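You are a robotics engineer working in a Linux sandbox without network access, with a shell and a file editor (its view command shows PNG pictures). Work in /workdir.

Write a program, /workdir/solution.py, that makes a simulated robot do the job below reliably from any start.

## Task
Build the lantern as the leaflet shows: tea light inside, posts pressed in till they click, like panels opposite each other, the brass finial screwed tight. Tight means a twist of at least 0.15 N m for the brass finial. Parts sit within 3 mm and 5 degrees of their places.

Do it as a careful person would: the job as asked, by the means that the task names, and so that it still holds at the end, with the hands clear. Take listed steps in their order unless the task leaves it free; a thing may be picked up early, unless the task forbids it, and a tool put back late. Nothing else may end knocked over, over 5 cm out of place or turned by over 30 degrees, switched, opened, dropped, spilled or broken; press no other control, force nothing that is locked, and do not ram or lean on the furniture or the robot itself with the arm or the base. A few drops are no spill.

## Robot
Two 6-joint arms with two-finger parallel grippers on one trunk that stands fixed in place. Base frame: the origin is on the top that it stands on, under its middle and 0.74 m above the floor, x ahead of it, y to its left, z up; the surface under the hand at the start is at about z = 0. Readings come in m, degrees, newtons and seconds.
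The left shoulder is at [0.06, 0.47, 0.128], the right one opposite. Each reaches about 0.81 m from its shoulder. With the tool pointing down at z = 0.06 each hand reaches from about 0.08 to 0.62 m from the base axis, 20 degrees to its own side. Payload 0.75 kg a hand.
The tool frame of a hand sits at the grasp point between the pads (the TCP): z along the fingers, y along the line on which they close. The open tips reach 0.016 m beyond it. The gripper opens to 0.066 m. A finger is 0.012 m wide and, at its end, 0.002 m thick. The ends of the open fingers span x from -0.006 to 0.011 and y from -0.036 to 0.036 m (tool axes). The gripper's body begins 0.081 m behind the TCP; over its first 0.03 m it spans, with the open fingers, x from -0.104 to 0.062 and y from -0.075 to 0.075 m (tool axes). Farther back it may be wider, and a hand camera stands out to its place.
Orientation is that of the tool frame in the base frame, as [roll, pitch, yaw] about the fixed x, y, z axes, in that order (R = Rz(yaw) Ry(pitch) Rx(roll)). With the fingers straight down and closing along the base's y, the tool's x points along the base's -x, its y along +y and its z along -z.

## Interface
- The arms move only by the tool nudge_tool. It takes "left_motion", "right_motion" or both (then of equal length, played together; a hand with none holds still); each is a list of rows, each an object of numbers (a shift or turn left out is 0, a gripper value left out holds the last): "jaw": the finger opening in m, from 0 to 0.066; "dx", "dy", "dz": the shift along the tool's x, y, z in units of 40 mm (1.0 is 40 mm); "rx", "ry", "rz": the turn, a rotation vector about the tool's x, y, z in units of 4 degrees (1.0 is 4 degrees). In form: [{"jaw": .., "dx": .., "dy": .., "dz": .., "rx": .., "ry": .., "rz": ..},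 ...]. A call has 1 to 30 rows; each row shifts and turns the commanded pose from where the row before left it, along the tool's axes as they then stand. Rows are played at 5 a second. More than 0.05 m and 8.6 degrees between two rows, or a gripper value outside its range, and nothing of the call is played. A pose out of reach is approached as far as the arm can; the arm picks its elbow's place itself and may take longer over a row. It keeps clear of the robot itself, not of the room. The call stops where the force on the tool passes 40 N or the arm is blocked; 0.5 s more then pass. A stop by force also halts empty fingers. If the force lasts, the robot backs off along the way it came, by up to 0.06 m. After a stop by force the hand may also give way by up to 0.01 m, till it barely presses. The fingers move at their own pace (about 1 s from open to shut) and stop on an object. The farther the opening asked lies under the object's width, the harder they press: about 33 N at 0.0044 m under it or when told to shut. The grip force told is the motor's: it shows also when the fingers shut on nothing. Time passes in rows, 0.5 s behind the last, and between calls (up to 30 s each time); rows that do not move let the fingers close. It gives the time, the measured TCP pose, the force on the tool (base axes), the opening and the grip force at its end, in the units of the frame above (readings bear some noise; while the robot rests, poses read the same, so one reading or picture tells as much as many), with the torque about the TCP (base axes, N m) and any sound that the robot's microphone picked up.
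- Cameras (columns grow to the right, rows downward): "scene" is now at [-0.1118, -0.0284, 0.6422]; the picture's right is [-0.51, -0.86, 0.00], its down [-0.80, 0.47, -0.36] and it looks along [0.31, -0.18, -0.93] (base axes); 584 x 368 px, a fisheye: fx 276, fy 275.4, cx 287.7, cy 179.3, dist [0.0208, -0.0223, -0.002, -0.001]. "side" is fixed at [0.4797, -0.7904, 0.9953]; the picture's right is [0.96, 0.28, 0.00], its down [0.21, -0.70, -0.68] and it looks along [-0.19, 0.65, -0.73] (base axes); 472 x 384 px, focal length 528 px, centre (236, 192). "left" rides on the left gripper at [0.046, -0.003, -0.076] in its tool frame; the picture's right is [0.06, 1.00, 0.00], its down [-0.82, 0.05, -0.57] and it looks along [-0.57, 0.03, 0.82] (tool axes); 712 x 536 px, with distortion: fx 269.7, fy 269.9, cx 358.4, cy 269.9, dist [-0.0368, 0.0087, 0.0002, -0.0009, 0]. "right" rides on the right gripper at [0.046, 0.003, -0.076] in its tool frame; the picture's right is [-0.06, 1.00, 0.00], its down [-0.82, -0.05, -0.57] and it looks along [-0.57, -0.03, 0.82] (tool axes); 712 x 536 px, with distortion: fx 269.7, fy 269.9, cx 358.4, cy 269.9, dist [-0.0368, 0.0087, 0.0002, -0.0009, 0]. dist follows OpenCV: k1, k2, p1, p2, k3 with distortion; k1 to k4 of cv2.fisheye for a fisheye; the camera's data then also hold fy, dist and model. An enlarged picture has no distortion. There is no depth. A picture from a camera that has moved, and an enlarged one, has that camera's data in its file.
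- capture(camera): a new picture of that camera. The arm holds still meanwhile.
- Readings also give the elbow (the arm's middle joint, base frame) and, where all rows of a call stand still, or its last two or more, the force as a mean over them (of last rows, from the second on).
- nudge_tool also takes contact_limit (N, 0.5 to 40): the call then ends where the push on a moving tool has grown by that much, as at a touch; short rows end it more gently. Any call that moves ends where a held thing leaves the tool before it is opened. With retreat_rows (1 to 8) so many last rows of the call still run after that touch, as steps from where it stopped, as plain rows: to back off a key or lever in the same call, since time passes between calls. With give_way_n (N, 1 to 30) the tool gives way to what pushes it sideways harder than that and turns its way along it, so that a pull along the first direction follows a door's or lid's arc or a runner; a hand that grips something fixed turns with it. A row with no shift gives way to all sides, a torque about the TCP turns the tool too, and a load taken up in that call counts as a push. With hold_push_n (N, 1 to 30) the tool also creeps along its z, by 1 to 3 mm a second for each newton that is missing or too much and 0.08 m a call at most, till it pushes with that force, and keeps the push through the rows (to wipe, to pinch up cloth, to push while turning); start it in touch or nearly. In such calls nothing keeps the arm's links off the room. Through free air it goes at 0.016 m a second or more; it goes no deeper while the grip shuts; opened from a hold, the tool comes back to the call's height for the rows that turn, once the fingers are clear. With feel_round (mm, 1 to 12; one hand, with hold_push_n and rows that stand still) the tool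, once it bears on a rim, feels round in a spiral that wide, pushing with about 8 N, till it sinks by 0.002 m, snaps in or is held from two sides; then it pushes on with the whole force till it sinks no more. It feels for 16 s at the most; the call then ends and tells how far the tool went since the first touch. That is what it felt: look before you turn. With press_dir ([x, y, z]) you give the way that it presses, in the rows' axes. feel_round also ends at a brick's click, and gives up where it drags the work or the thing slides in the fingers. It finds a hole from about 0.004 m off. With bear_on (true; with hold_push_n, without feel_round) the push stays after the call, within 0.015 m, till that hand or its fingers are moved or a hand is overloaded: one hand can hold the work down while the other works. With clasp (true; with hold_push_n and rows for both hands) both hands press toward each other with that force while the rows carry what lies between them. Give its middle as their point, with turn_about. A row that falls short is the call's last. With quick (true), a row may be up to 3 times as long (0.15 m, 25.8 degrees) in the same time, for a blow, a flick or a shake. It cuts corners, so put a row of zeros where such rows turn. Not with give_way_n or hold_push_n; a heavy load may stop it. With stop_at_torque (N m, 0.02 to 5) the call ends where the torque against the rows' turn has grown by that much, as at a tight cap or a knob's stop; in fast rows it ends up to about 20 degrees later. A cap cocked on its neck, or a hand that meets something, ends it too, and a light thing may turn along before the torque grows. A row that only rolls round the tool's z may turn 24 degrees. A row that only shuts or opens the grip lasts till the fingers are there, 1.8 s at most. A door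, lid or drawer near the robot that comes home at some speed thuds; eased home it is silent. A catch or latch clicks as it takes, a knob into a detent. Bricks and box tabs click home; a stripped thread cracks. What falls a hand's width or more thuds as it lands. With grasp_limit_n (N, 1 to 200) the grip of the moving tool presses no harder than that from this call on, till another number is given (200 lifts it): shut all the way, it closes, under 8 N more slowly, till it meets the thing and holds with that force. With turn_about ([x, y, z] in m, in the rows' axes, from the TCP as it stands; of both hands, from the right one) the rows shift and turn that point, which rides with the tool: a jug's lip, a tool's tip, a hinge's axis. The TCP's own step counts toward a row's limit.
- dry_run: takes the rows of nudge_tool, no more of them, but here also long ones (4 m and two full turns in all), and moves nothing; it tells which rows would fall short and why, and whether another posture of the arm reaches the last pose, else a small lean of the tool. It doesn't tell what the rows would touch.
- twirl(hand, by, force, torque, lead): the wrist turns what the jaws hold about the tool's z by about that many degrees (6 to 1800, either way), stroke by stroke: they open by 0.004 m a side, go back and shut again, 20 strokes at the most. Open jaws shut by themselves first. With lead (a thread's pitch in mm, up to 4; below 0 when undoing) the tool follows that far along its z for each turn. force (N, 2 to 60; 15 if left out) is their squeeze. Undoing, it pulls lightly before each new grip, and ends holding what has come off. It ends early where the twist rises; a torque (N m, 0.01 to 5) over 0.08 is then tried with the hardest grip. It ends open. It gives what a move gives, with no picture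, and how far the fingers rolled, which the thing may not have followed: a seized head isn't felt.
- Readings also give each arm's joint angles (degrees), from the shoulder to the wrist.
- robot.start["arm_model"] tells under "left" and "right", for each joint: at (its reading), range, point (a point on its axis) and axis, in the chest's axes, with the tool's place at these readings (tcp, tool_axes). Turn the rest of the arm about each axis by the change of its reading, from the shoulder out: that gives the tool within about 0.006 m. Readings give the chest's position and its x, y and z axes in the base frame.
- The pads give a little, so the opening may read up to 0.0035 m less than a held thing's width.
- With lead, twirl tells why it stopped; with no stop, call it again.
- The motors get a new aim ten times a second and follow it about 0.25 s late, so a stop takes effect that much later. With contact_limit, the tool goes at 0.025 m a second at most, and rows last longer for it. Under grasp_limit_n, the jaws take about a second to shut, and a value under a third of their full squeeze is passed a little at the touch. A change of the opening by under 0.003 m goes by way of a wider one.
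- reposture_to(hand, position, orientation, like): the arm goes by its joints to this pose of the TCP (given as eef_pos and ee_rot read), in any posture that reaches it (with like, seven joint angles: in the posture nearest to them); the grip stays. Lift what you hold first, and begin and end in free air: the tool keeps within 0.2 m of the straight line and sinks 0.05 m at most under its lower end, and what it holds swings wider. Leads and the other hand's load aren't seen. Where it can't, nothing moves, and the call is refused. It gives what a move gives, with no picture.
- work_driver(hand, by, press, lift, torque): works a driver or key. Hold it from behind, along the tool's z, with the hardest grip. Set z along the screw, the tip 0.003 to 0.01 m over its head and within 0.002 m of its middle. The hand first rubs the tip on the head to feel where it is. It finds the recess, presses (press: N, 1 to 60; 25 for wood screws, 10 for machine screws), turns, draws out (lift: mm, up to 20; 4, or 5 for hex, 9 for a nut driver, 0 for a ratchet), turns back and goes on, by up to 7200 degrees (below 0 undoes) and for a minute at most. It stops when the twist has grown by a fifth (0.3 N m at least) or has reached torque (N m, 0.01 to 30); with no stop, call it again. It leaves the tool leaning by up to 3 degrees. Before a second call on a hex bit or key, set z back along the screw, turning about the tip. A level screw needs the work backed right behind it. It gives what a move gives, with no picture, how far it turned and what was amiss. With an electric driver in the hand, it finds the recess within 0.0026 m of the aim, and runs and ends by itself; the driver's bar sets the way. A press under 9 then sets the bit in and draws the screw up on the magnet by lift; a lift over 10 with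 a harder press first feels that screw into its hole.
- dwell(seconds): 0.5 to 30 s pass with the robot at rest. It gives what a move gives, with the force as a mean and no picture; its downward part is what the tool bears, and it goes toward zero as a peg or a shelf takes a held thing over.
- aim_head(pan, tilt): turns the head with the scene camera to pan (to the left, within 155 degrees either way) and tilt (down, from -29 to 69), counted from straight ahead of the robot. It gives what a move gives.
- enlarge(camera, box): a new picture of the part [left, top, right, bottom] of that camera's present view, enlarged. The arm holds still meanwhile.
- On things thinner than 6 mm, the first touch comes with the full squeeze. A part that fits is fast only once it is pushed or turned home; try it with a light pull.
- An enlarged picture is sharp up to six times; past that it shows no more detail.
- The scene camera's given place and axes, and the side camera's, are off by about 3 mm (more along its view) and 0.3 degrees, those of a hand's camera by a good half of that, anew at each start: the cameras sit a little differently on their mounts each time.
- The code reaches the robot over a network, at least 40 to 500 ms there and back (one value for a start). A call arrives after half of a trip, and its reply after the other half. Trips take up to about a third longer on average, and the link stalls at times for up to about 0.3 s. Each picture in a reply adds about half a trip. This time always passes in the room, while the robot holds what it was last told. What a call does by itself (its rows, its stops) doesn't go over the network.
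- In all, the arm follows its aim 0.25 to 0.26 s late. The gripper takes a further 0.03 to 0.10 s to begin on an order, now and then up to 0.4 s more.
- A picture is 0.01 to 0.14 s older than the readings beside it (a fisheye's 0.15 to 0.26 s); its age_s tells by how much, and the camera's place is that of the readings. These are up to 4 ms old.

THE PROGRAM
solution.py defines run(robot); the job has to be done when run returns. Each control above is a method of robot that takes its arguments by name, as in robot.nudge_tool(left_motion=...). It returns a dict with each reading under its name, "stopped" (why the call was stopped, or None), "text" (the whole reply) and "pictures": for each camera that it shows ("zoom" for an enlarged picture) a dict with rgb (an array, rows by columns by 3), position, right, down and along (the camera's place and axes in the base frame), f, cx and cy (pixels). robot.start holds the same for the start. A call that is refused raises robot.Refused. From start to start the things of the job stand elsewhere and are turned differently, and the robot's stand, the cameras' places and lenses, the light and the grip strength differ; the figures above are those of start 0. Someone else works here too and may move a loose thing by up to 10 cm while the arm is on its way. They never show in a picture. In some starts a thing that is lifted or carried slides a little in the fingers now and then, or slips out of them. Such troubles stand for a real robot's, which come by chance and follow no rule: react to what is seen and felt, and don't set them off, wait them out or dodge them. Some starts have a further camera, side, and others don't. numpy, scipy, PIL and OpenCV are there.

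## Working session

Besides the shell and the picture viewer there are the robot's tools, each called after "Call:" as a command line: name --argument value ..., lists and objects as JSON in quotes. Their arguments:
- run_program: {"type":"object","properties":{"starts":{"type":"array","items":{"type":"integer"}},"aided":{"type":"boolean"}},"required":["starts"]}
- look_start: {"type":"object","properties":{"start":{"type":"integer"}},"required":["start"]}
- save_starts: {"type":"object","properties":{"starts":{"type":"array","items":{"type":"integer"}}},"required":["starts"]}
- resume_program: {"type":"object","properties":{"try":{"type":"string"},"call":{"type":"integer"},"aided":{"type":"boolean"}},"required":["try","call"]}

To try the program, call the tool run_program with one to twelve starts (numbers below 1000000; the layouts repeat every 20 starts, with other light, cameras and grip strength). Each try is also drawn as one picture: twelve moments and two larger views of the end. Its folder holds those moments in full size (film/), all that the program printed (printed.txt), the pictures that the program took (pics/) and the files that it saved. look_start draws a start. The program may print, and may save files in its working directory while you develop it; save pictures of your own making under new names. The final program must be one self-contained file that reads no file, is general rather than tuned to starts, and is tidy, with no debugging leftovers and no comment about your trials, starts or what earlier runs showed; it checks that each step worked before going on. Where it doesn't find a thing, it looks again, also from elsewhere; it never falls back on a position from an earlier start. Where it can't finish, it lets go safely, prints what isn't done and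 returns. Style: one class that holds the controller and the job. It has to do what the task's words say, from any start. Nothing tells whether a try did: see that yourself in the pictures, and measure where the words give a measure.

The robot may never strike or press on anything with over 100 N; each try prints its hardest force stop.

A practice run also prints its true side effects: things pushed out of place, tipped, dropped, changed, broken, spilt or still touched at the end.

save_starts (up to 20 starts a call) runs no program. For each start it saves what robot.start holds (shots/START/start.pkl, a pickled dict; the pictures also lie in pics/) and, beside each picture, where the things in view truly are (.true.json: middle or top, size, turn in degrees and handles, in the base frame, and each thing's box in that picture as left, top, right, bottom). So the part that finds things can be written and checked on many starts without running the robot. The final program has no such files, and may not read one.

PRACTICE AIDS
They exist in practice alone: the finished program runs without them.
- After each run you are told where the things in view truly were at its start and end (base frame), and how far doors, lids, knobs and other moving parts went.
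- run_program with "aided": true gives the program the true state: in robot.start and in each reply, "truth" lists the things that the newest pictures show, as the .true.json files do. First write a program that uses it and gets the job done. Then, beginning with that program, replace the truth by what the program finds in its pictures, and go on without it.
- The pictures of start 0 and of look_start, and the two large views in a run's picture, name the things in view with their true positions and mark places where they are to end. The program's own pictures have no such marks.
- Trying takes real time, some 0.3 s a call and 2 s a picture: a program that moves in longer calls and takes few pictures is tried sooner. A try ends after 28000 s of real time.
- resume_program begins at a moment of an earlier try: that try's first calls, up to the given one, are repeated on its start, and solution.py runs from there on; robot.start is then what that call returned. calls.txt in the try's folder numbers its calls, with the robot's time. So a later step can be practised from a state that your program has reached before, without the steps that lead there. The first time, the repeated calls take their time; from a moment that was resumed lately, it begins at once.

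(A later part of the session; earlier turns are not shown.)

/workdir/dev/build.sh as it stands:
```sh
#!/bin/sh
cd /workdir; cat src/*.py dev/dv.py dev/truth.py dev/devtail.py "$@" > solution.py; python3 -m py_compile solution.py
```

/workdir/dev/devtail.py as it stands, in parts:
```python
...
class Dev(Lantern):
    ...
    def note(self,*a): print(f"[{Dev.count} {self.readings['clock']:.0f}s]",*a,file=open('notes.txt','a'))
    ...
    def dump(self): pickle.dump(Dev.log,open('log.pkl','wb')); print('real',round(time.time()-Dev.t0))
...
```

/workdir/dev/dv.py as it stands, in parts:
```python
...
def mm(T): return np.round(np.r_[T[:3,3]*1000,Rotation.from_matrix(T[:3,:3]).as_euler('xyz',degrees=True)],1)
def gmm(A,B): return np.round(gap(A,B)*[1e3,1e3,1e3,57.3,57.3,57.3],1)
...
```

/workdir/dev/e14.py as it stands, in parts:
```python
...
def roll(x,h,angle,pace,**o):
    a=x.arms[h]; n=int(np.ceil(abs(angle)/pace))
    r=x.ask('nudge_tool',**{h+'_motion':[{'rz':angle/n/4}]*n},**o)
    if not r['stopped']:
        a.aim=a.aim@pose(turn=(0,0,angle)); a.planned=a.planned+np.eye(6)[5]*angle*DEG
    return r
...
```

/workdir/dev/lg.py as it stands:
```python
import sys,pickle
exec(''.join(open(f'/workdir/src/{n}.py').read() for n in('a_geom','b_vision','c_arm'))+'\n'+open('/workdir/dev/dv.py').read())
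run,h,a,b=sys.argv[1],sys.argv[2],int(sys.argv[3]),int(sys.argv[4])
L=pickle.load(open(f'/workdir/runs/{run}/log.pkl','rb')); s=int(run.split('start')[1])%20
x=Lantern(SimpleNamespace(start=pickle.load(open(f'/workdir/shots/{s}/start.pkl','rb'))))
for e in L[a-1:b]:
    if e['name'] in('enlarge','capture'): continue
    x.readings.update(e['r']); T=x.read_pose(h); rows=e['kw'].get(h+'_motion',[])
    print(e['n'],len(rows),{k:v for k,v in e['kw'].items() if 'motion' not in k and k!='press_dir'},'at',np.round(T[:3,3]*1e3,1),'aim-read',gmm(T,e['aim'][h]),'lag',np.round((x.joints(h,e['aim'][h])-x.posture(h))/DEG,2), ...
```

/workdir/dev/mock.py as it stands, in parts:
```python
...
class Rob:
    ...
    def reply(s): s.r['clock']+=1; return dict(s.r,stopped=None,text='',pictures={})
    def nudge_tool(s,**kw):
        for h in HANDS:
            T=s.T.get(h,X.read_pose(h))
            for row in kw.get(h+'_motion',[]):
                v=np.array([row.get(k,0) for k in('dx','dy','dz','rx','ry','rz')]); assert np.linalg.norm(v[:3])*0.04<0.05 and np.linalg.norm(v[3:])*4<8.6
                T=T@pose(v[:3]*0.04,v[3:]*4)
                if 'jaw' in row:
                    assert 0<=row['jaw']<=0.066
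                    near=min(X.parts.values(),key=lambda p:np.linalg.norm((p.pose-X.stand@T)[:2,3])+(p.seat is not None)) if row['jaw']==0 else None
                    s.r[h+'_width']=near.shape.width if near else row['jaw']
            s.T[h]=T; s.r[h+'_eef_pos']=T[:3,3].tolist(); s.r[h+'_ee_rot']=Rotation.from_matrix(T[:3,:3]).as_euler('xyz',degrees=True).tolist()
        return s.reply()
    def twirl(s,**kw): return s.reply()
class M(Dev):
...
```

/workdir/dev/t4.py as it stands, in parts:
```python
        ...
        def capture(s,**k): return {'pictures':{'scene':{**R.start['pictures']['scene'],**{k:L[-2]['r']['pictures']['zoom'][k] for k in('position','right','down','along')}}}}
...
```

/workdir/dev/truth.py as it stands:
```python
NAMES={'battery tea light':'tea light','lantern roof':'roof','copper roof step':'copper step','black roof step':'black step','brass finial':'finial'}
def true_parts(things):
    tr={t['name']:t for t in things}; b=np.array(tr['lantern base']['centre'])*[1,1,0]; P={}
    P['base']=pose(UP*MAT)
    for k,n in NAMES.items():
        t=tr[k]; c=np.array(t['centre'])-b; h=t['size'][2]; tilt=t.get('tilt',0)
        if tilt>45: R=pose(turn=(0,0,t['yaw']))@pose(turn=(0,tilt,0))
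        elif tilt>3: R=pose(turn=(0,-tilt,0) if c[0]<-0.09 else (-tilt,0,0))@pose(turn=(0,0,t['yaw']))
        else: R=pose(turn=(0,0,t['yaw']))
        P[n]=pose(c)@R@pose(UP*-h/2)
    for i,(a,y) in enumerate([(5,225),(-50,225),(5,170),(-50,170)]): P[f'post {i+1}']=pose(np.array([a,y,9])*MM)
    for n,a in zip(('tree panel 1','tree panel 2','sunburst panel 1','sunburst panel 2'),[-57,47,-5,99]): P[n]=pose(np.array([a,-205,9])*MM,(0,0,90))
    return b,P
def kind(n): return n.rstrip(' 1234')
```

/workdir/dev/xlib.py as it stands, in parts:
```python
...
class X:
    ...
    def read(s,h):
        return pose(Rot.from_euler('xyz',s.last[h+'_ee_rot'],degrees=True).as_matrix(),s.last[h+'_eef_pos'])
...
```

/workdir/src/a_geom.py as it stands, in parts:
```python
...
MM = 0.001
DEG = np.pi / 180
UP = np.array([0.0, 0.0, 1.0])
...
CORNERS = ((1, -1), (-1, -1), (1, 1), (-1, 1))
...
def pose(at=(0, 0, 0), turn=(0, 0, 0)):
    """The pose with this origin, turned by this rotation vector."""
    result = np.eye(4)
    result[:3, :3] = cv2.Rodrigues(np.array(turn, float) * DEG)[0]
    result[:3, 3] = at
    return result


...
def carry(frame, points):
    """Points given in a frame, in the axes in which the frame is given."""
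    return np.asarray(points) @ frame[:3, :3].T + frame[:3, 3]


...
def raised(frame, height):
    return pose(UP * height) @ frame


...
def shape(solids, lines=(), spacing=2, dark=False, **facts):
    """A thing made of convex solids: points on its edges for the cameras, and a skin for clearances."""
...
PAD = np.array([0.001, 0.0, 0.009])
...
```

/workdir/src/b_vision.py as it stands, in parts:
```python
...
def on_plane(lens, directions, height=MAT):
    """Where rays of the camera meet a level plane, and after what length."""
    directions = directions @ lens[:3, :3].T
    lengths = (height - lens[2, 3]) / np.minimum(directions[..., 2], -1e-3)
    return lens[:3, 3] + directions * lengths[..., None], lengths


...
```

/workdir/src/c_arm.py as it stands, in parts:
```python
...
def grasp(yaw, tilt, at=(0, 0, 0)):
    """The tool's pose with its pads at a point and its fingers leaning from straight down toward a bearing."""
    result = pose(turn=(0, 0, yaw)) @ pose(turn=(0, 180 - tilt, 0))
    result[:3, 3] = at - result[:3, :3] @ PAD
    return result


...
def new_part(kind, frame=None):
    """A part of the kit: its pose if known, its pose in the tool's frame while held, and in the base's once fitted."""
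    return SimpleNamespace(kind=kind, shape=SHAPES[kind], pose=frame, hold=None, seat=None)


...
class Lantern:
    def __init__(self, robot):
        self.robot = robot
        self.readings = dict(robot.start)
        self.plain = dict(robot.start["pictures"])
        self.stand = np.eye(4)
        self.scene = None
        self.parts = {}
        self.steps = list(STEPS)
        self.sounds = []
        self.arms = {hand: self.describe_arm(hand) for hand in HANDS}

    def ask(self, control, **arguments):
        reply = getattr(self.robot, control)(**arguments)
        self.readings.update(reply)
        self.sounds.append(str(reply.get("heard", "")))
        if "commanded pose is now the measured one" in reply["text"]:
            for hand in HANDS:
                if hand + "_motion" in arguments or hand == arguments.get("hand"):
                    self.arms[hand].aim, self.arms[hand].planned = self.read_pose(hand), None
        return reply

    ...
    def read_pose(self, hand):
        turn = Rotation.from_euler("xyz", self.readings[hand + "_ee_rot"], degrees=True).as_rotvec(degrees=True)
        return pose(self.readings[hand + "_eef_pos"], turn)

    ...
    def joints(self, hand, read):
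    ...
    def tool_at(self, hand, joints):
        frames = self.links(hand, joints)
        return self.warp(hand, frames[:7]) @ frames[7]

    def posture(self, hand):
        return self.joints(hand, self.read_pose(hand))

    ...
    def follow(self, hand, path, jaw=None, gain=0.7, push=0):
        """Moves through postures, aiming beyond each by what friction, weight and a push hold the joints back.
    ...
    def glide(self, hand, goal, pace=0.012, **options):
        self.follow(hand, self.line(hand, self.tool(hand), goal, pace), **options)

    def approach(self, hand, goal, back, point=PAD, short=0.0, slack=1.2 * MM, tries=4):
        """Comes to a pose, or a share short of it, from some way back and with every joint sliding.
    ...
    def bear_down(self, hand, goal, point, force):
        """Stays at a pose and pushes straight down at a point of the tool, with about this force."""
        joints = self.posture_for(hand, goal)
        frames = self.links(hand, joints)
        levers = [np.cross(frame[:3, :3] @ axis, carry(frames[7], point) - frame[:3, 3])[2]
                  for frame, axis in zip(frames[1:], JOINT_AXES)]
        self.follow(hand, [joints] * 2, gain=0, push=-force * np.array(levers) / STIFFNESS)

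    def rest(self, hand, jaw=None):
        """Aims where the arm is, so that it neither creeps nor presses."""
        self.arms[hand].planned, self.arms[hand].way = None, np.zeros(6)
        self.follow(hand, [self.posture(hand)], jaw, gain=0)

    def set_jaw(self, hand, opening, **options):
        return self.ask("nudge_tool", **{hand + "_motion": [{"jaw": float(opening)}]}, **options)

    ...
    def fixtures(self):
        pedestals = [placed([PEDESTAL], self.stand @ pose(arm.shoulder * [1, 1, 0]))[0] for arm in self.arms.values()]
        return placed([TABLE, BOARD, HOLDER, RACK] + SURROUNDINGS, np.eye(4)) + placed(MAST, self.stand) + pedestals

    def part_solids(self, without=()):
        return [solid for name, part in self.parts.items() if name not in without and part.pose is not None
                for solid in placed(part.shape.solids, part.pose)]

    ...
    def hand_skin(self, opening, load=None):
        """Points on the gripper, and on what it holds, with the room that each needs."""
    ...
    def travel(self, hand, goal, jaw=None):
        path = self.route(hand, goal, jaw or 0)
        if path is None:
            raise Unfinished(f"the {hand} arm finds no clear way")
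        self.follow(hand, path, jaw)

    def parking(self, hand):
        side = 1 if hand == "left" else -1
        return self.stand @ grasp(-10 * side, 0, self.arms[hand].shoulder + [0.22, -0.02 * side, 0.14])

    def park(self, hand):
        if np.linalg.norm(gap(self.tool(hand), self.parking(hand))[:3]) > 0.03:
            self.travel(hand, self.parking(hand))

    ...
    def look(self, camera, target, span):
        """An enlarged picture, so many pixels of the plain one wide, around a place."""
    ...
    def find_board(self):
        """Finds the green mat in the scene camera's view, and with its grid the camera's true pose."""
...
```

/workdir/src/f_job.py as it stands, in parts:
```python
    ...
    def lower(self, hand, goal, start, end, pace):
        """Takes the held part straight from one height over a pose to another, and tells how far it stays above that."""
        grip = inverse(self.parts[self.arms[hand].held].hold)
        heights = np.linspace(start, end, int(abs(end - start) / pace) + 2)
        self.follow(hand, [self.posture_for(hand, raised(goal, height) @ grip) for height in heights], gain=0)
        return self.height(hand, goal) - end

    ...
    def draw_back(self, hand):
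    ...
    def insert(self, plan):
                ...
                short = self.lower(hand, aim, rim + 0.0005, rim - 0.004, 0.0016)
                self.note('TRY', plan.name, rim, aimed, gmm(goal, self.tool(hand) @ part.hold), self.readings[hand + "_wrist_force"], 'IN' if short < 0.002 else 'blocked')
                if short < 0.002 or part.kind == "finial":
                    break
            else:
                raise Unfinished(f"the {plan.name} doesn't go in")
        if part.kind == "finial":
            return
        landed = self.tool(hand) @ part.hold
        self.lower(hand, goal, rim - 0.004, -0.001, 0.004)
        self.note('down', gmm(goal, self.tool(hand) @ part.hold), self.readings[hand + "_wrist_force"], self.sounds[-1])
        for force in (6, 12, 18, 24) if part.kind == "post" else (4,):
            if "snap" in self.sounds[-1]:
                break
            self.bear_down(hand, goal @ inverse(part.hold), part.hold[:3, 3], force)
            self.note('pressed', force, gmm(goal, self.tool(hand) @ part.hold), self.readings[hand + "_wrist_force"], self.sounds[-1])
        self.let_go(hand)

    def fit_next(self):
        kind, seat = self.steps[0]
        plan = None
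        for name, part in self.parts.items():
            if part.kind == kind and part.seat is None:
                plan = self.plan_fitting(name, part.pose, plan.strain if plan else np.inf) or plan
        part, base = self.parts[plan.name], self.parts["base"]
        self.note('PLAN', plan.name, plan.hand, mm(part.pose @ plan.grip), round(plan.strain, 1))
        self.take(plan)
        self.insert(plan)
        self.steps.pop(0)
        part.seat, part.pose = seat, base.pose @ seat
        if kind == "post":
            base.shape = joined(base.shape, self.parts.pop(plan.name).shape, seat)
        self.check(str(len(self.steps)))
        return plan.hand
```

View /workdir/out/v.png

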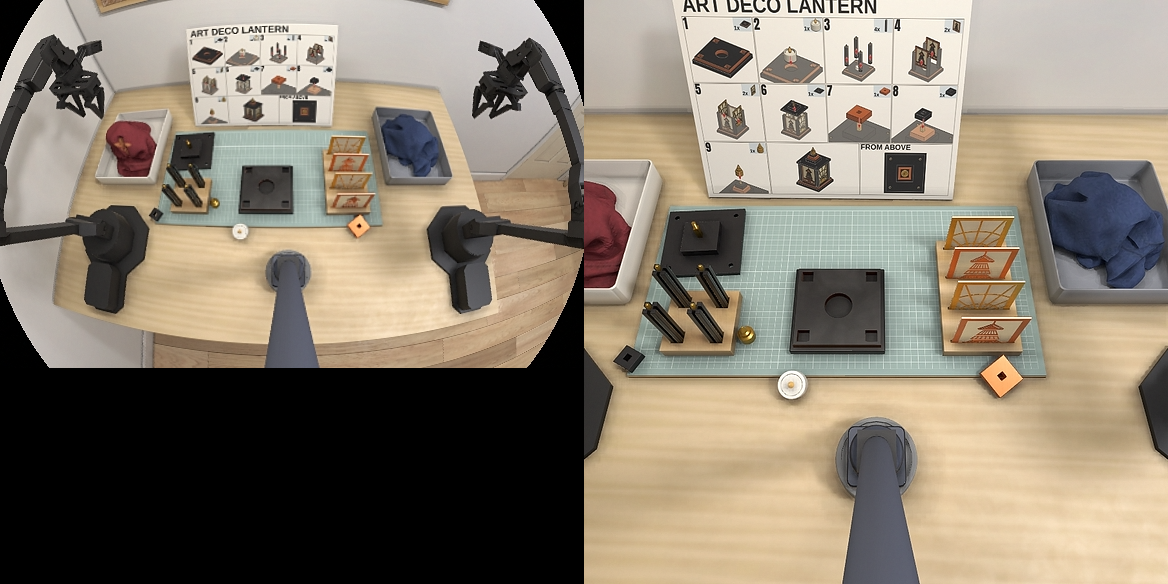

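```bash
cd /workdir; python3 - <<'EOF'
p='src/c_arm.py'; s=open(p).read()
s=s.replace('''        self.sounds = []
''','''        self.clicks = 0
''')
s=s.replace('''        self.sounds.append(str(reply.get("heard", "")))
''','''        heard = str(reply.get("heard", ""))
        self.clicks += heard.count("snap") - heard.count("pop")
''')
s=s.replace('''    def set_jaw(self''','''    def roll(self, hand, angle, pace, **options):
        """Turns the last joint alone, by so much a row, and tells whether something stopped it."""
        arm, count = self.arms[hand], int(np.ceil(abs(angle) / pace))
        stopped = self.ask("nudge_tool", **{hand + "_motion": [{"rz": angle / count / 4}] * count}, **options)["stopped"]
        if stopped:
            arm.aim, arm.planned = self.read_pose(hand), None
        else:
            arm.aim, arm.planned = arm.aim @ pose(turn=(0, 0, angle)), arm.planned + np.eye(6)[5] * angle * DEG
        return bool(stopped)

    def set_jaw(self''')
open(p,'w').write(s)
p='src/f_job.py'; s=open(p).read()
s=s.replace('''        landed = self.tool(hand) @ part.hold
''','''        clicks = self.clicks
''')
s=s.replace('''if "snap" in self.sounds[-1]:''','if self.clicks > clicks:').replace(', self.sounds[-1])',')')
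s=s.replace('''    def fit_next(self):''','''    def press_posts(self):
        """Presses on the roof over each post, till all that were knocked loose have clicked home again."""
        skin = self.hand_skin(0)
        for force, (x, y) in [(force, corner) for force in (10, 16, 22) for corner in CORNERS]:
            if self.clicks >= len(CORNERS):
                return
            spot = carry(self.parts["roof"].pose, np.array([42 * x, 42 * y, 8.1 + 7]) * MM)
            tools = [grasp(yaw, tilt, spot + UP * 0.004) for tilt in (0, 15, 30) for yaw in range(0, 360, 30)]
            solids = self.fixtures() + self.part_solids()
            strain, hand, tool = min([(self.strain(hand, tool, 0.01, 0.02, skin, solids, np.inf) or np.inf, hand, tool)
                                      for hand in HANDS for tool in tools], key=lambda option: option[0])
            self.note('PRESS', x, y, force, hand, mm(tool), round(strain, 1), self.clicks)
            self.park(HANDS[hand == "left"])
            self.set_jaw(hand, 0)
            self.travel(hand, raised(tool, 0.015))
            self.approach(hand, tool, UP * 0.006, slack=2.5 * MM)
            self.glide(hand, raised(tool, -0.005), 0.002, gain=0)
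            self.bear_down(hand, self.tool(hand), PAD, force)
            self.note('pressed', gmm(tool, self.tool(hand)), self.readings[hand + "_wrist_force"], self.clicks)
            self.glide(hand, raised(tool, 0.015), 0.006)

    def fit_next(self):''')
open(p,'w').write(s)
EOF
cat > dev/e15.py <<'EOF'
def tr(x,h,names=('brass finial','lantern roof','lantern base')):
    r=x.ask('capture',camera='scene'); T={t['name']:t for t in r['truth']}
    return [(np.round(np.array(T[n]['centre'])*1000).astype(int).tolist(),int(T[n].get('yaw'))) for n in names if n in T]
def posts(x):
    r=x.ask('capture',camera='scene'); return [(np.round(np.array(t['centre'])*1000).astype(int).tolist(),t.get('tilt')) for t in r['truth'] if 'post' in t['name']]
def brief(x,h):
    r=x.readings
    return (round(x.posture(h)[5]/DEG,1),r[h+'_width'],r[h+'_wrist_force'],r[h+'_wrist_torque'][2])
def setup(x):
    for h in HANDS:
        q=x.posture(h); e=x.joints(h,x.parking(h)); x.follow(h,list(np.linspace(q,e,12)[1:]),jaw=0.066)
    views=[x.find_board()]; x.note('stand',mm(x.stand))
    b,P=true_parts(x.robot.start['truth']+x.readings['truth'])
    views+=[x.look('scene',np.array([-0.02,y,0]),180) for y in (0.17,-0.17)]
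    for n,p in P.items():
        if n!='base': x.parts[n]=new_part(kind(n),p)
    for h,s in zip(HANDS,(1,-1)):
        for yaw,tilt,at in((-90,0,(0.0,0.15,0.22)),(-20,-15,(0.08,0.17,0.21)),(-110,25,(0.03,0.12,0.19))):
            T=grasp(yaw*s,tilt,np.array(at)*[1,s,1]); x.travel(h,T); views.append(x.look(h,on_plane(x.tool(h)@x.arms[h].mount,np.array([0,-0.25,1]))[0],480))
        x.park(h)
    pickle.dump((views,P,x.stand),open('survey.pkl','wb'))
def main(x):
    setup(x)
    while len(x.steps)>3: h=x.fit_next()
    x.note('posts',x.clicks,posts(x)); x.press_posts(); x.note('posts',x.clicks,posts(x))
    while x.steps: h=x.fit_next()
    part=x.parts['finial']; a=x.arms[h]; seat=part.pose
    now=x.tool(h)@part.hold; goal=now.copy(); goal[:3,3]=seat[:3,3]
    x.lower(h,goal,0.007,0.003,0.002); x.note('lowered',gmm(seat,x.tool(h)@part.hold),brief(x,h),tr(x,h))
    middle=carry(seat,UP*0.022); stops=0
    for stroke in range(12):
        x.bear_down(h,x.tool_at(h,a.planned) if stroke else x.tool(h),PAD,12); track=[x.tool(h)[:2,3]]; stopped=False
        while not stopped and a.planned[5]<149*DEG:
            stopped=x.roll(h,min(150-a.planned[5]/DEG,60),5 if stroke<5 else 2,stop_at_torque=0.25); track.append(x.tool(h)[:2,3])
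            x.note('turn',gmm(seat,x.tool(h))[:3],brief(x,h))
        x.note('stroke',stroke,tr(x,h))
        if stopped:
            x.note(x.readings['text'][-400:]); stops+=1
        elif len(track)>5: middle[:2]=np.mean(track,0)
        x.rest(h); x.set_jaw(h,0.035); x.note('opened',tr(x,h))
        x.roll(h,-150-a.planned[5]/DEG,23)
        if not stroke: g=x.tool_at(h,a.planned)
        g[:3,3]=middle
        x.approach(h,g,UP*0.004,np.zeros(3),slack=1.0*MM)
        x.set_jaw(h,0); x.note('grip',gmm(g,x.tool(h)),brief(x,h))
        if stops: break
    x.bear_down(h,g,PAD,12)
    for j in range(14):
        if x.roll(h,1.5,1.5): break
        x.note('more',np.round((a.planned-x.posture(h))/DEG,2)[5],brief(x,h),tr(x,h))
        if x.readings[h+'_wrist_torque'][2]>0.65: break
    x.rest(h); x.set_jaw(h,0.04); x.draw_back(h); x.note('end',tr(x,h),x.clicks,posts(x))
    x.press_posts(); x.note('posts',x.clicks,posts(x))
    for h in HANDS: x.park(h)
    x.note('end',tr(x,h),x.clicks,posts(x))
EOF
sh dev/build.sh dev/e15.py
python3 - <<'EOF'
p='/workdir/dev/mock.py'; s=open(p).read()
s=s.replace("and np.linalg.norm(v[3:])*4<8.6","and (np.linalg.norm(v[3:])*4<8.6 or (abs(v[5])*4<24 and not v[:5].any()))")
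s=s.replace("def twirl(s,**kw): return s.reply()","def capture(s,**kw): return s.reply()")
s=s.replace("s.r[h+'_width']=near.shape.width if near","s.r[h+'_width']=getattr(near.shape,'width',0) if near")
open(p,'w').write(s)
EOF
for s in 15 12; do (timeout 500 python3 dev/mock.py $s 2>&1 | tail -3) ; grep -E "PRESS|PLAN fin" /tmp/mock/notes.txt | tail -5; done
```

```text
calls 557 real 63.678631067276
[521 521s] PRESS -1 1 16 left [-41.5  41.1 165.1 180.    0.  120. ] 0.5 0
[527 527s] PRESS 1 -1 22 right [  42.9  -41.5  165.1 -180.     0.  -150. ] 0.9 0
[534 534s] PRESS -1 -1 22 right [ -41.5  -41.1  165.1 -180.     0.  -120. ] 0.5 0
[540 540s] PRESS 1 1 22 left [ 42.9  41.5 165.1 180.    0.  150. ] 0.7 0
[547 547s] PRESS -1 1 22 left [-41.5  41.1 165.1 180.    0.  120. ] 0.5 0
calls 546 real 74.78968381881714
[512 512s] PRESS -1 1 16 left [-41.5  41.1 165.1 180.    0.  120. ] 0.5 0
[518 518s] PRESS 1 -1 22 left [ 42.5 -42.9 165.1 180.    0.  120. ] 0.5 0
[524 524s] PRESS -1 -1 22 left [-41.5 -42.9 165.1 180.    0.  120. ] 0.5 0
[530 530s] PRESS 1 1 22 left [ 42.5  41.1 165.1 180.    0.  120. ] 0.5 0
[536 536s] PRESS -1 1 22 left [-41.5  41.1 165.1 180.    0.  120. ] 0.5 0
```

Call:
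run_program --starts '[35,32,28]' --aided true

```text
start 35: the simulator could not run this start; take another

start 32: the simulator could not run this start; take another

start 28: the simulator could not run this start; take another
```

```bash
cd /workdir; python3 -m py_compile solution.py && echo ok; ls runs | tail -4; df -h /workdir | tail -1
```

```text
ok
023_start2
024_start28
024_start32
024_start35
/dev/vda        252G  2.9G   79G   4% /
```

Call:
run_program --starts '[55,52,48]' --aided true

```text
start 55: the program crashed; ended at 432 s after 200 calls; force stops 0; side effects: ln post0 is still touched; picture: runs/025_start55/film.png
truly, at the start (base frame, m): battery tea light middle [0.161, 0.231, 0.02], turned -85.0 degrees; copper tree panel middle [0.258, -0.2, 0.061], turned -90.0 degrees; gold sunburst panel middle [0.31, -0.2, 0.061], turned -90.0 degrees; copper tree panel middle [0.362, -0.2, 0.061], turned -90.0 degrees; gold sunburst panel middle [0.414, -0.2, 0.061], turned -90.0 degrees; lantern roof middle [0.437, 0.227, 0.038], turned -87.0 degrees; copper roof step middle [0.478, 0.007, 0.015], turned 151.0 degrees; black roof step middle [0.34, 0.269, 0.015], turned -170.0 degrees; grooved post middle [0.265, 0.175, 0.071], turned -90.0 degrees; grooved post middle [0.32, 0.175, 0.071], turned -90.0 degrees; grooved post middle [0.265, 0.23, 0.071], turned -90.0 degrees; grooved post middle [0.32, 0.23, 0.071], turned -90.0 degrees; brass finial middle [0.238, 0.12, 0.027], turned 160.0 degrees; lantern base middle [0.315, 0.005, 0.02], turned -90.0 degrees; lantern project board middle [0.365, 0.005, 0.015], turned -90.0 degrees; lantern leaflet middle [0.625, 0.005, 0.133], turned -90.0 degrees
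truly, at the end (base frame, m): battery tea light middle [0.315, 0.006, 0.041], turned -44.0 degrees; copper tree panel middle [0.258, -0.2, 0.061], turned -90.0 degrees; gold sunburst panel middle [0.31, -0.2, 0.061], turned -90.0 degrees; copper tree panel middle [0.362, -0.2, 0.061], turned -90.0 degrees; gold sunburst panel middle [0.414, -0.2, 0.061], turned -90.0 degrees; lantern roof middle [0.437, 0.227, 0.038], turned -87.0 degrees; copper roof step middle [0.478, 0.007, 0.015], turned 151.0 degrees; black roof step middle [0.34, 0.269, 0.015], turned -170.0 degrees; grooved post middle [0.362, 0.053, 0.092], turned 179.0 degrees; grooved post middle [0.32, 0.175, 0.071], turned -90.0 degrees; grooved post middle [0.362, -0.042, 0.083], turned -90.0 degrees; grooved post middle [0.266, -0.042, 0.083], turned -90.0 degrees; brass finial middle [0.238, 0.12, 0.027], turned 160.0 degrees; lantern base middle [0.314, 0.006, 0.02], turned -90.0 degrees; lantern project board middle [0.365, 0.005, 0.015], turned -90.0 degrees; lantern leaflet middle [0.625, 0.005, 0.133], turned -90.0 degrees
real 644
Traceback (most recent call last):
  File "solution.py", line 1254, in run
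    try: main(x)
         ~~~~^^^
  File "solution.py", line 1281, in main
    while len(x.steps)>3: h=x.fit_next()
                            ~~~~~~~~~~^^
  File "solution.py", line 1186, in fit_next
    self.insert(plan)
    ~~~~~~~~~~~^^^^^^
  File "solution.py", line 1143, in insert
    raise Unfinished(f"the {plan.name} doesn't go in")
<run_path>.Unfinished: the post 4 doesn't go in

start 52: the program ran to its end; ended at 1599 s after 635 calls; force stops 0; side effects: none; picture: runs/025_start52/film.png
truly, at the start (base frame, m): battery tea light middle [0.098, 0.114, 0.024], turned -135.0 degrees; copper tree panel middle [0.158, -0.15, 0.061], turned -90.0 degrees; gold sunburst panel middle [0.21, -0.15, 0.061], turned -90.0 degrees; copper tree panel middle [0.262, -0.15, 0.061], turned -90.0 degrees; gold sunburst panel middle [0.314, -0.15, 0.061], turned -90.0 degrees; lantern roof middle [0.337, 0.277, 0.038], turned -87.0 degrees; copper roof step middle [0.113, -0.173, 0.015], turned -53.0 degrees; black roof step middle [0.138, 0.348, 0.015], turned -118.0 degrees; grooved post middle [0.165, 0.225, 0.071], turned -90.0 degrees; grooved post middle [0.22, 0.225, 0.071], turned -90.0 degrees; grooved post middle [0.165, 0.28, 0.071], turned -90.0 degrees; grooved post middle [0.22, 0.28, 0.071], turned -90.0 degrees; brass finial middle [0.174, 0.187, 0.027], turned -10.0 degrees; lantern project board middle [0.265, 0.055, 0.015], turned -90.0 degrees; lantern base middle [0.215, 0.055, 0.02], turned -90.0 degrees; lantern leaflet middle [0.529, 0.077, 0.133], turned -91.0 degrees
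truly, at the end (base frame, m): battery tea light middle [0.214, 0.058, 0.041], turned -63.0 degrees; copper tree panel middle [0.268, 0.228, 0.023], turned -6.0 degrees; gold sunburst panel middle [0.275, 0.054, 0.087], turned -90.0 degrees; copper tree panel middle [0.216, 0.003, 0.085], turned 179.0 degrees; gold sunburst panel middle [0.073, 0.092, 0.007], turned -129.0 degrees; lantern roof middle [0.106, 0.168, 0.045], turned -65.0 degrees; copper roof step middle [0.105, 0.169, 0.043], turned 107.0 degrees; black roof step middle [0.099, 0.172, 0.033], turned -144.0 degrees; grooved post middle [0.272, 0.111, 0.087], turned 179.0 degrees; grooved post middle [0.124, 0.19, 0.02], turned -162.0 degrees; grooved post middle [0.167, 0.004, 0.086], turned -90.0 degrees; grooved post middle [0.266, 0.002, 0.085], turned -90.0 degrees; brass finial middle [0.085, 0.178, 0.015], turned -79.0 degrees; red t-shirt middle [0.35, 0.479, 0.039]; blue t-shirt middle [0.359, -0.359, 0.038]; white shirt tray middle [0.355, 0.475, 0.025], turned -90.0 degrees
real 2404

start 48: the program crashed; ended at 741 s after 339 calls; force stops 1, the hardest at 40 N; side effects: ln roof is still touched; picture: runs/025_start48/film.png
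truly, at the start (base frame, m): battery tea light middle [0.361, 0.158, 0.029], turned 1.0 degrees; copper tree panel middle [0.208, -0.15, 0.061], turned -90.0 degrees; gold sunburst panel middle [0.26, -0.15, 0.061], turned -90.0 degrees; copper tree panel middle [0.312, -0.15, 0.061], turned -90.0 degrees; gold sunburst panel middle [0.364, -0.15, 0.061], turned -90.0 degrees; lantern roof middle [0.387, 0.277, 0.038], turned -87.0 degrees; copper roof step middle [0.413, -0.116, 0.015], turned 174.0 degrees; black roof step middle [0.447, 0.146, 0.015], turned 10.0 degrees; grooved post middle [0.215, 0.225, 0.071], turned -90.0 degrees; grooved post middle [0.27, 0.225, 0.071], turned -90.0 degrees; grooved post middle [0.215, 0.28, 0.071], turned -90.0 degrees; grooved post middle [0.27, 0.28, 0.071], turned -90.0 degrees; brass finial middle [0.358, -0.074, 0.027], turned 99.0 degrees; lantern base middle [0.265, 0.055, 0.02], turned -90.0 degrees; lantern project board middle [0.315, 0.055, 0.015], turned -90.0 degrees; lantern leaflet middle [0.575, 0.055, 0.133], turned -90.0 degrees
truly, at the end (base frame, m): battery tea light middle [0.266, 0.053, 0.041], turned 0.0 degrees; copper tree panel middle [0.264, 0.103, 0.084], turned 1.0 degrees; gold sunburst panel middle [0.314, 0.054, 0.083], turned -89.0 degrees; copper tree panel middle [0.266, 0.004, 0.084], turned -179.0 degrees; gold sunburst panel middle [0.207, 0.051, 0.085], turned -88.0 degrees; lantern roof middle [0.221, 0.064, 0.167], turned -177.0 degrees; copper roof step middle [0.413, -0.116, 0.015], turned 174.0 degrees; black roof step middle [0.447, 0.146, 0.015], turned 10.0 degrees; grooved post middle [0.209, 0.0, 0.084], turned 180.0 degrees; grooved post middle [0.207, 0.1,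 0.083], turned -180.0 degrees; grooved post middle [0.314, 0.005, 0.083], turned -180.0 degrees; grooved post middle [0.313, 0.103, 0.083], turned -90.0 degrees; brass finial middle [0.358, -0.074, 0.027], turned 99.0 degrees; lantern base middle [0.265, 0.054, 0.02], turned -90.0 degrees; lantern project board middle [0.315, 0.055, 0.015], turned -90.0 degrees; blue t-shirt middle [0.409, -0.359, 0.038]
real 1166
Traceback (most recent call last):
  File "solution.py", line 1254, in run
    try: main(x)
         ~~~~^^^
  File "solution.py", line 1282, in main
    x.note('posts',x.clicks,posts(x)); x.press_posts(); x.note('posts',x.clicks,posts(x))
                                       ~~~~~~~~~~~~~^^
  File "solution.py", line 1171, in press_posts
    self.approach(hand, tool, UP * 0.006, slack=2.5 * MM)
    ~~~~~~~~~~~~~^^^^^^^^^^^^^^^^^^^^^^^^^^^^^^^^^^^^^^^^
  File "solution.py", line 719, in approach
    self.follow(hand, path, gain=0.55)
    ~~~~~~~~~~~^^^^^^^^^^^^^^^^^^^^^^^
  File "solution.py", line 696, in follow
    self.play(hand, aims, jaw)
    ~~~~~~~~~^^^^^^^^^^^^^^^^^
  File "solution.py", line 684, in play
    raise Mishap(f"the {hand} arm was stopped: {stopped}")
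<run_path>.Mishap: the left arm was stopped: stopped in row 6 (left hand): the force on the tool passed its limit at 40 N (the readings are from after the stop); the commanded pose is now the measured one
```

```bash
cd /workdir; for s in 48 52; do echo == $s; grep -E "HEARD|PLAN|PRESS" runs/025_start$s/notes.txt | sed 's/  */ /g; s/\[ /[/g' | awk '{ if ($3=="PLAN"||$3=="PRESS") printf "\n%s %s %s %s:", $1,$3,$4,$5; else {printf " %s ", $1; for(i=4;i<=NF;i++) printf "%s",$i} }' | head -22; echo; done; sed -n '/PLAN tree panel/,/PLAN roof/p' runs/025_start48/notes.txt | grep -v checkp| sed 's/  */ /g; s/\[ /[/g; s/ [0-9]*s\]/]/' | cut -c1-140 | head -70
```

```text
== 48

[21 PLAN tea light:
[38 PLAN post 2: [69 snap
[72 PLAN post 4: [96 snap
[99 PLAN post 1: [129 snap
[132 PLAN post 3: [155 snap
[158 PLAN tree panel: [171 pop
[180 PLAN tree panel: [199 pop,pop
[203 PLAN sunburst panel:
[237 PLAN sunburst panel: [253 pop
[257 PLAN roof left: [272 snap [274 snap [277 pop [278 snap
[282 PRESS 1 -1: [287 pop [288 pop
[288 PRESS -1 -1: [292 snap [294 pop
[294 PRESS 1 1: [297 snap [303 pop
[303 PRESS -1 1: [305 snap [312 pop
[312 PRESS 1 -1: [316 snap [317 pop,snap
[318 PRESS -1 -1:
[324 PRESS 1 1: [327 snap [332 snap [333 pop,pop
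[333 PRESS -1 1: [335 pop
== 52

[21 PLAN tea light:
[40 PLAN post 1: [54 snap
[57 PLAN post 2: [71 snap
[74 PLAN post 4: [92 snap
[95 PLAN post 3: [109 snap
[112 PLAN tree panel: [126 pop
[132 PLAN tree panel: [150 pop,pop
[154 PLAN sunburst panel:
[175 PLAN sunburst panel: [195 pop
[199 PLAN roof left:
[217 PRESS 1 -1: [222 snap [223 pop
[223 PRESS -1 -1: [227 snap [229 pop
[229 PRESS 1 1: [233 snap
[235 PRESS -1 1: [239 snap
[241 PRESS 1 -1: [245 pop [246 snap [247 pop
[247 PRESS -1 -1: [251 pop [252 snap
[253 PRESS 1 1: [257 snap [259 pop
[259 PRESS -1 1: [263 snap
[265 PRESS 1 -1: [270 snap [272 pop,pop
[272 PRESS -1 -1: [276 snap [277 pop [278 pop
[278 PRESS 1 1: [282 snap [284 pop

[158] PLAN tree panel 1 left [-57. -201.4 104.9 180. 30. 90. ] 1.4
[160] fit tree panel 1 [-56.3 -205. 9. -1.9 -0.1 89.5] d [0.7 -0. -0. 0.1 -1.9 -0.5] 0.34 114
[162] near [0.9 -0.1 0.8] [-0.3 0. 0.2]
[163] gripped [1.8 0.2 0.3 -0.2 -0.3 0.2] 0.0018
[167] fit tree panel 1 [-5.8 49.1 159.9 1.3 -1.1 -179.8] d [-2.6 -0.4 0.7 -0.2 0.8 0. ] 0.4 262
[167] fit base [-0.2 0.3 9.1 0. 0. 0.2] d [-0.2 0.1 0. 0. -0. 0. ] 0.32 1758
[168] near [-1.4 -0.8 2. ] [-0.6 -0. 0. ]
[169] near [-0.8 0. -0. ] [-0.2 0.1 0.1]
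[170] TRY tree panel 1 0.114 [-0.6 0.2 116.1 -0.3 0.2 0.2] [0.1 -0.8 110.7 -0.1 -0.2 -0.4] [0.2, -0.8, 4.2] IN
[171] HEARD pop
[171] near [0.4 -1.2 1.7] [-0.2 -0.3 0. ]
[172] near [1.2 0.2 -0.1] [-0. -0. 0.]
[173] near [0.1 -0.3 -1.4] [-0.1 -0.1 0. ]
[174] near [-0.1 0.3 1. ] [0. 0.1 -0. ]
[175] TRY tree panel 1 0.106 [0.2 0.5 109.1 -0. 0.1 0.1] [-1. -0.5 102. -0.1 0.2 -0. ] [0.7, -0.3, 4.3] IN
[176] down [-1. -0.5 1.2 -0.1 -0. -0.1] [0.0, -1.4, 6.5]
[177] pressed 4 [-1.1 -0.6 1.2 -0.1 -0. -0.1] [0.3, 2.9, 3.0]
[180] PLAN tree panel 2 right [47. -205.6 84.1 -180. 10. -90. ] 0.8
[183] fit tree panel 2 [48.6 -204.7 9. -2.1 0.1 90.4] d [1.6 0.3 0. -0.1 -2.1 0.4] 0.48 114
[185] near [-0.7 -0.2 0.3] [0.3 0.1 -0.3]
[186] gripped [0.6 0.3 -0.2 0.4 -0.4 -0.1] 0.0018
[190] fit tree panel 2 [-2.4 -47.8 154.2 -0.6 0.1 0.4] d [-0.8 0.2 0.5 -0.1 0.1 -0. ] 0.47 227
[190] fit base [-0.2 0. 9.1 0. -0. 0. ] d [-0. -0.3 0. 0. -0. -0.1] 0.3 2031
[191] near [1.8 0.2 -2. ] [-0.3 -0.1 -0.3]
[192] near [0.3 1.4 -3.1] [-0.2 -0.3 0.2]
[193] near [-0.2 1. 0.2] [0.1 0.1 -0.2]
[194] near [-0.1 -0.4 -0.3] [-0.1 0.1 0. ]
[195] TRY tree panel 2 0.114 [-0.5 -0.2 115.6 -0.1 0.1 0.1] [0.2 0.6 109.1 -0. -0.1 0.2] [6.9, 18.6, 6.9] IN
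[196] near [-0.4 0.9 0.9] [0.1 0. 0.2]
[197] near [-0.2 -0.5 -0.1] [-0.2 -0. -0.2]
[198] TRY tree panel 2 0.106 [-0.6 -0.3 107.7 -0.2 -0.1 -0.2] [0.2 -0.6 99.3 -0. -0.1 -0.1] [8.2, 20.3, 5.6] IN
[199] HEARD pop, pop
[199] down [1.2 0.3 5.1 0.6 -0.1 -0.1] [-0.5, 1.2, 3.5]
[200] pressed 4 [1.2 0.3 3.9 0.6 -0.1 -0.2] [0.3, 1.8, 3.6]
[203] PLAN sunburst panel 1 right [-5. -208.6 104.9 -180. 30. -90. ] 1.5
[205] fit sunburst panel 1 [-5.2 -205. 9. -1. -0.1 92.1] d [-0.2 -0. 0. 0.2 -1. 2.1] 0.31 140
[207] near [0.4 0.9 1.9] [0.3 -0.3 0.2]
[208] near [-0. 0.3 1.5] [0.5 -0.3 -0.1]
[209] gripped [1.1 -0.9 -0.7 0. -0.4 -0.1] 0.0021
[213] fit sunburst panel 1 [49. 0.7 157.3 -0. 0.4 89.8] d [0. 0.2 -0.3 -0. 0.2 0.1] 0.47 303
[213] fit base [-0.1 0.1 9.1 0. -0. 0. ] d [0.1 0.1 -0. -0. -0. 0. ] 0.3 1374
[214] near [1.3 1.5 -4.9] [-0.2 -0.1 0. ]
[215] near [1.2 1.5 -0.9] [-0.1 -0.2 0. ]
[216] near [0.2 -0.8 -2.6] [-0.4 0.2 0.1]
[217] near [-0.3 1.1 -1.4] [0.2 0. -0.2]
[218] TRY sunburst panel 1 0.114 [-0.8 1.3 114.3 0.2 -0. -0.1] [0.9 0. 112.3 0.1 -0. 0. ] [8.5, 14.6, 4.0] blocked
[219] near [0.5 -0.2 2.1] [0.1 -0.1 -0.2]
[220] near [-0.1 -0.2 3.1] [0.2 -0.1 -0.1]
[221] near [0.1 0.5 3.5] [0.3 -0.2 0.2]
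[222] near [-0.1 0.5 -1.1] [0. 0. 0.3]
[223] TRY sunburst panel 1 0.114 [-0.6 0.7 114.7 -0. -0. 0.4] [0.5 0.1 107.9 -0.3 -0. 0. ] [8.2, 15.0, 5.4] IN
[224] near [-0.1 0. -2.7] [-0.5 0. -0.1]
[225] near [0.5 -0.7 -2.3] [-0.3 0.3 0.1]
[226] near [-0.2 0.9 -2.3] [0.1 0.1 -0.2]
[227] near [-1.2 -0.9 -0.4] [-0.1 -0.1 0.2]
[228] TRY sunburst panel 1 0.106 [-1.7 -0.6 107.3 -0.1 -0.1 0.3] [0.8 -0.7 104.4 0. -0.2 -0.1] [8.1, 13.9, 5.4] blocked
[229] near [0.1 0.1 5.2] [0.3 -0.2 -0.1]
[230] near [0.9 -0.3 1.6] [0.1 -0.1 0. ]
[231] near [-0.5 -0.5 -0.6] [-0.1 0.1 -0.1]
[232] TRY sunburst panel 1 0.106 [-1. -0.3 107.1 -0.1 0.1 -0. ] [-0.2 0.6 103.2 0. 0.1 -0.2] [6.5, 12.8, 5.6] IN
[233] down [1.1 0.3 2.4 0.3 -0. -0.1] [0.9, 1.8, 4.1]
[234] pressed 4 [0.9 -0.8 0.4 -0.1 -0. 0.1] [-6.9, -9.2, 0.5]
[237] PLAN sunburst panel 2 right [99. -207.1 96.8 -180. 20. -90. ] 0.8
[239] fit sunburst panel 2 [98.8 -205. 9. -0.7 -0. 91.9] d [-0.2 -0. -0. 0.1 -0.7 1.9] 0.26 141
[241] near [-0.3 1.3 0.4] [0.3 0.1 0.1]
[242] gripped [0.1 0.5 -0.7 -0.1 -0.2 0.2] 0.0022
[246] fit sunburst panel 2 [-47.1 -1.1 158.7 -0.6 0.3 89.3] d [-0.2 -0.9 0. -0.5 0.1 -0.3] 0.43 274
[246] fit base [-0.2 0.2 9.1 0. -0. 0.2] d [-0.1 0.1 0. -0. -0. 0.1] 0.29 1304
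[247] near [1.6 -0.3 -4.6] [-0.6 -0.2 0.3]
[248] near [0.4 0.2 -0.4] [-0.3 0.1 0.2]
```

View /workdir/runs/025_start48/film.png

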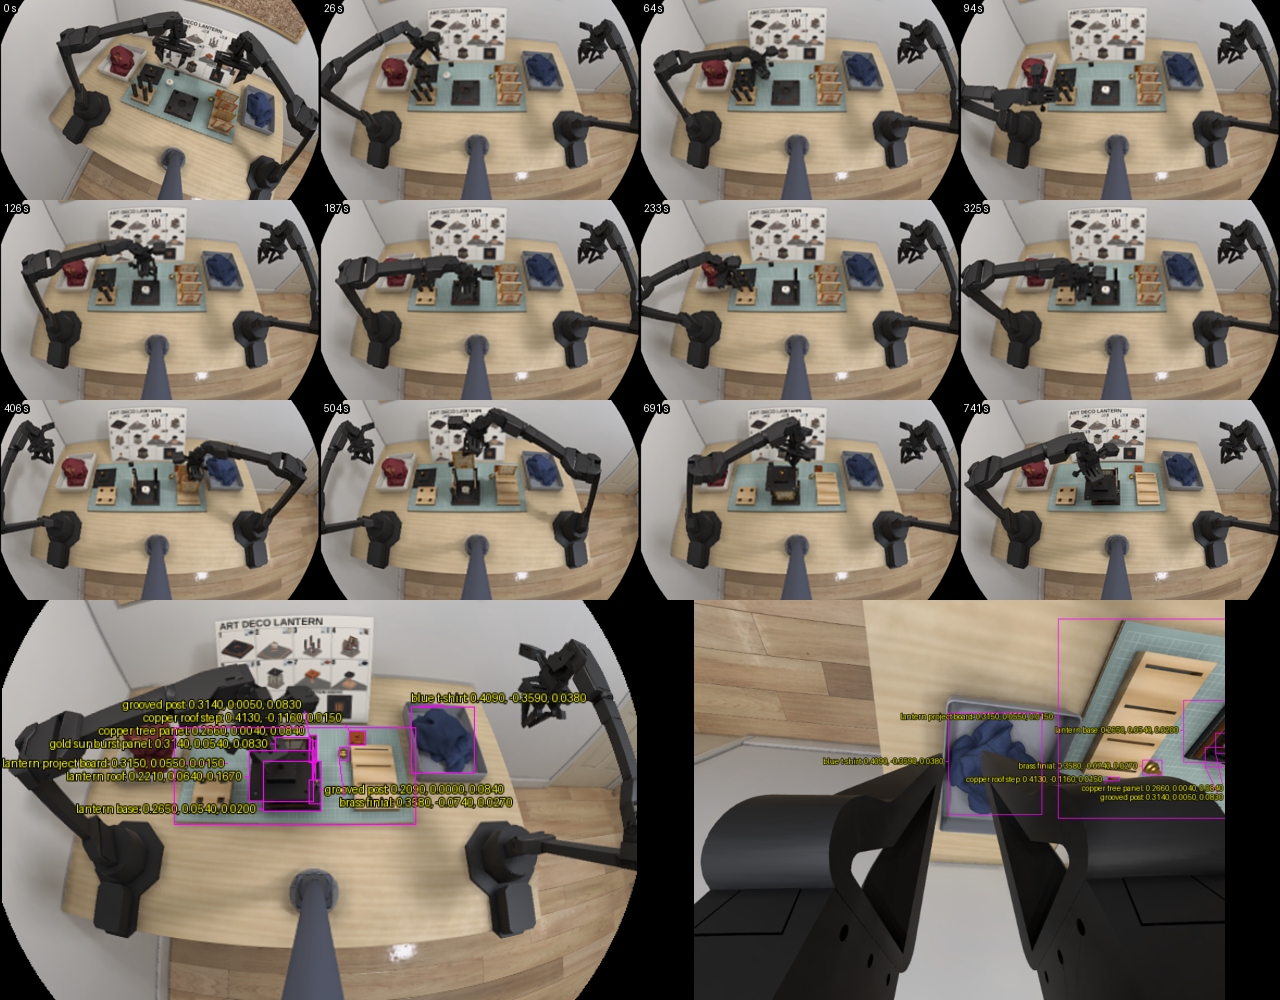

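```bash
cd /workdir; sed -n '/PLAN roof/,$p' runs/025_start48/notes.txt | grep -v checkp| sed 's/  */ /g; s/\[ /[/g; s/ [0-9]*s\]/]/' | cut -c1-190 | head -52; python3 dev/lg.py 025_start48 left 284 289 | sed 's/  */ /g; s/\[ /[/g'
```

```text
[257] PLAN roof left [120.6 221.9 38. 180. 15. -177. ] 0.1
[260] fit roof [115.4 231.7 8.7 0.2 -0.4 -87.3] d [-6.6 9.7 -0.8 -0.4 -0.2 -0.3] 0.17 274
[262] near [1.3 -1.8 -0.3] [-0.3 -0.3 -0. ]
[263] near [-1.1 -0.9 0.1] [0. 0.1 0.1]
[264] gripped [-1.1 -0.7 -0.1 0. 0.2 0.1] 0.0555
[269] fit roof [-1.1 5.8 156.7 2.9 0.9 -179.8] d [0.5 1.1 -0.9 -3.1 -0.1 0.4] 0.19 548
[269] fit base [-1.9 -0.3 9.1 0. -0. 0.3] d [-1.7 -0.5 0. 0. -0. 0.1] 0.31 496
[270] near [-0.7 1.4 -0.3] [0.4 -0.1 -0.2]
[271] near [0.7 0.5 0.4] [0. -0.1 -0.1]
[272] HEARD snap
[272] TRY roof 0.008 [1.4 0.9 10.4 0. -0.2 -0. ] [0.6 -1.3 7.9 -0.2 -0.3 -0.1] [1.1, 0.6, 7.6] blocked
[273] near [0.4 -0.7 0.6] [0. -0.1 -0.1]
[274] HEARD snap
[274] TRY roof 0.008 [1.1 -0.3 10.6 0. -0.2 -0. ] [0. -1.8 6.4 -0.3 0. -0.2] [2.8, -5.0, 7.1] blocked
[275] near [0.7 0.1 -0.5] [0.1 0.3 -0.1]
[276] TRY roof 0.008 [1.4 0.2 9.5 0.1 0.2 -0. ] [-0.4 -1.3 5.5 -0.1 -0. -0.2] [1.8, -2.4, 5.8] IN
[277] HEARD pop
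[277] down [-0.1 -2.4 2.3 -0.5 -0.2 -0. ] [4.8, -5.1, 10.1]
[278] HEARD snap
[278] pressed 4 [-0. -2.4 2.4 -0.5 -0.2 -0.1] [-2.9, 2.7, 3.3]
[282] posts 2 [([217, 6, 83], 0), ([217, 102, 83], 0), ([313, 7, 83], 0), ([313, 103, 83], 0)]
[282] PRESS 1 -1 10 left [41.1 -42.6 165.3 180. 0. 150. ] 0.7 2
[285] near [0.8 -0.2 -1.9] [0.1 0. 0.1]
[287] HEARD pop
[287] pressed [0.7 -0.7 -3.9 0.4 -0.3 -0. ] [-4.4, 6.7, 9.0] 1
[288] HEARD pop
[288] PRESS -1 -1 10 left [-43.3 -43.4 165.2 180. 0. 120. ] 0.5 0
[291] near [1.3 0.3 0.1] [0.1 -0.2 -0.2]
[292] HEARD snap
[293] pressed [1. -0.4 -3.7 0.1 -0.4 0.2] [-1.8, 8.1, 10.7] 1
[294] HEARD pop
[294] PRESS 1 1 10 left [40.3 41. 165.3 180. 0. 120. ] 0.5 0
[297] HEARD snap
[297] near [0.4 -1.1 5. ] [-0.5 -0.2 -0.3]
[298] near [1.9 0.4 4.9] [-0.2 -0.2 0.2]
[299] near [1.8 -1.3 4.7] [-0.7 -0.5 0.2]
[300] near [-0.4 0.3 4.9] [-0.3 -0.1 -0.1]
[302] pressed [0.3 -1.1 5. -1. -0.8 -0.2] [3.8, -4.2, 18.1] 1
[303] HEARD pop
[303] PRESS -1 1 10 left [-43.7 40.6 165.2 180. 0. 120. ] 0.5 0
[305] HEARD snap
[306] near [-0.3 -0.1 5. ] [-0.3 -0.3 -0.1]
[307] near [1.8 0.1 4.9] [-0.5 -0.4 0.4]
[308] near [0.8 0.3 4.7] [-0.6 -0.2 0.2]
[309] near [0.6 0. 4.6] [-0.6 -0.2 -0.1]
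[311] pressed [1. -1.2 4.6 -1.3 -0.5 -0. ] [0.2, -2.9, 19.5] 1
[312] HEARD pop
[312] PRESS 1 -1 16 left [41.1 -42.6 165.3 180. 0. 150. ] 0.7 0
[315] near [1. -1. -2.9] [0.1 -0.1 0.1]
[316] HEARD snap
[317] HEARD pop, snap
[317] pressed [0.5 -1. -5.6 0.1 -0.4 -0.2] [-0.3, 2.5, 19.6] 1
284 14 {} at [304.5 16.6 184.2] aim-read [-2.4 -3. -0.4 0.5 0.2 -0.1] lag [-0.44 1.06 -1.78 0.11 1.26 -0.42] F [-8.2, 15.6, -5.5] 
285 6 {} at [306.1 16.6 164.7] aim-read [-4.2 -1.6 6. -0. -0.1 -0.7] lag [-0.51 -0.03 -1.09 0.05 1.09 0.13] F [3.8, -8.7, 0.8] 
286 3 {} at [306.1 16.1 163.1] aim-read [-4.7 -1.2 3.7 0. 0.1 -0.7] lag [-0.48 -0.16 -0.42 -0.12 0.67 0.19] F [7.9, -12.6, 6.0] 
287 2 {} at [306. 16.1 162.7] aim-read [-2.9 -1.4 -15.4 2. 1.1 -0.2] lag [-0.37 2.05 -0.58 0.03 0.84 -0.25] F [-4.4, 6.7, 9.0] 
288 5 {} at [305.9 17.2 182.3] aim-read [0.7 -0.9 0.8 0.1 0.3 -0.1] lag [0.09 0.7 -1.36 -0.2 0.93 0.09] F [-7.9, 12.1, -5.2] 
289 1 {} at [306.1 17.1 182.5] aim-read [0.5 -0.8 0.6 0.1 0.3 -0.1] lag [0.07 0.63 -1.2 -0.2 0.84 0.08] F [-7.4, 12.1, -5.7] 
```

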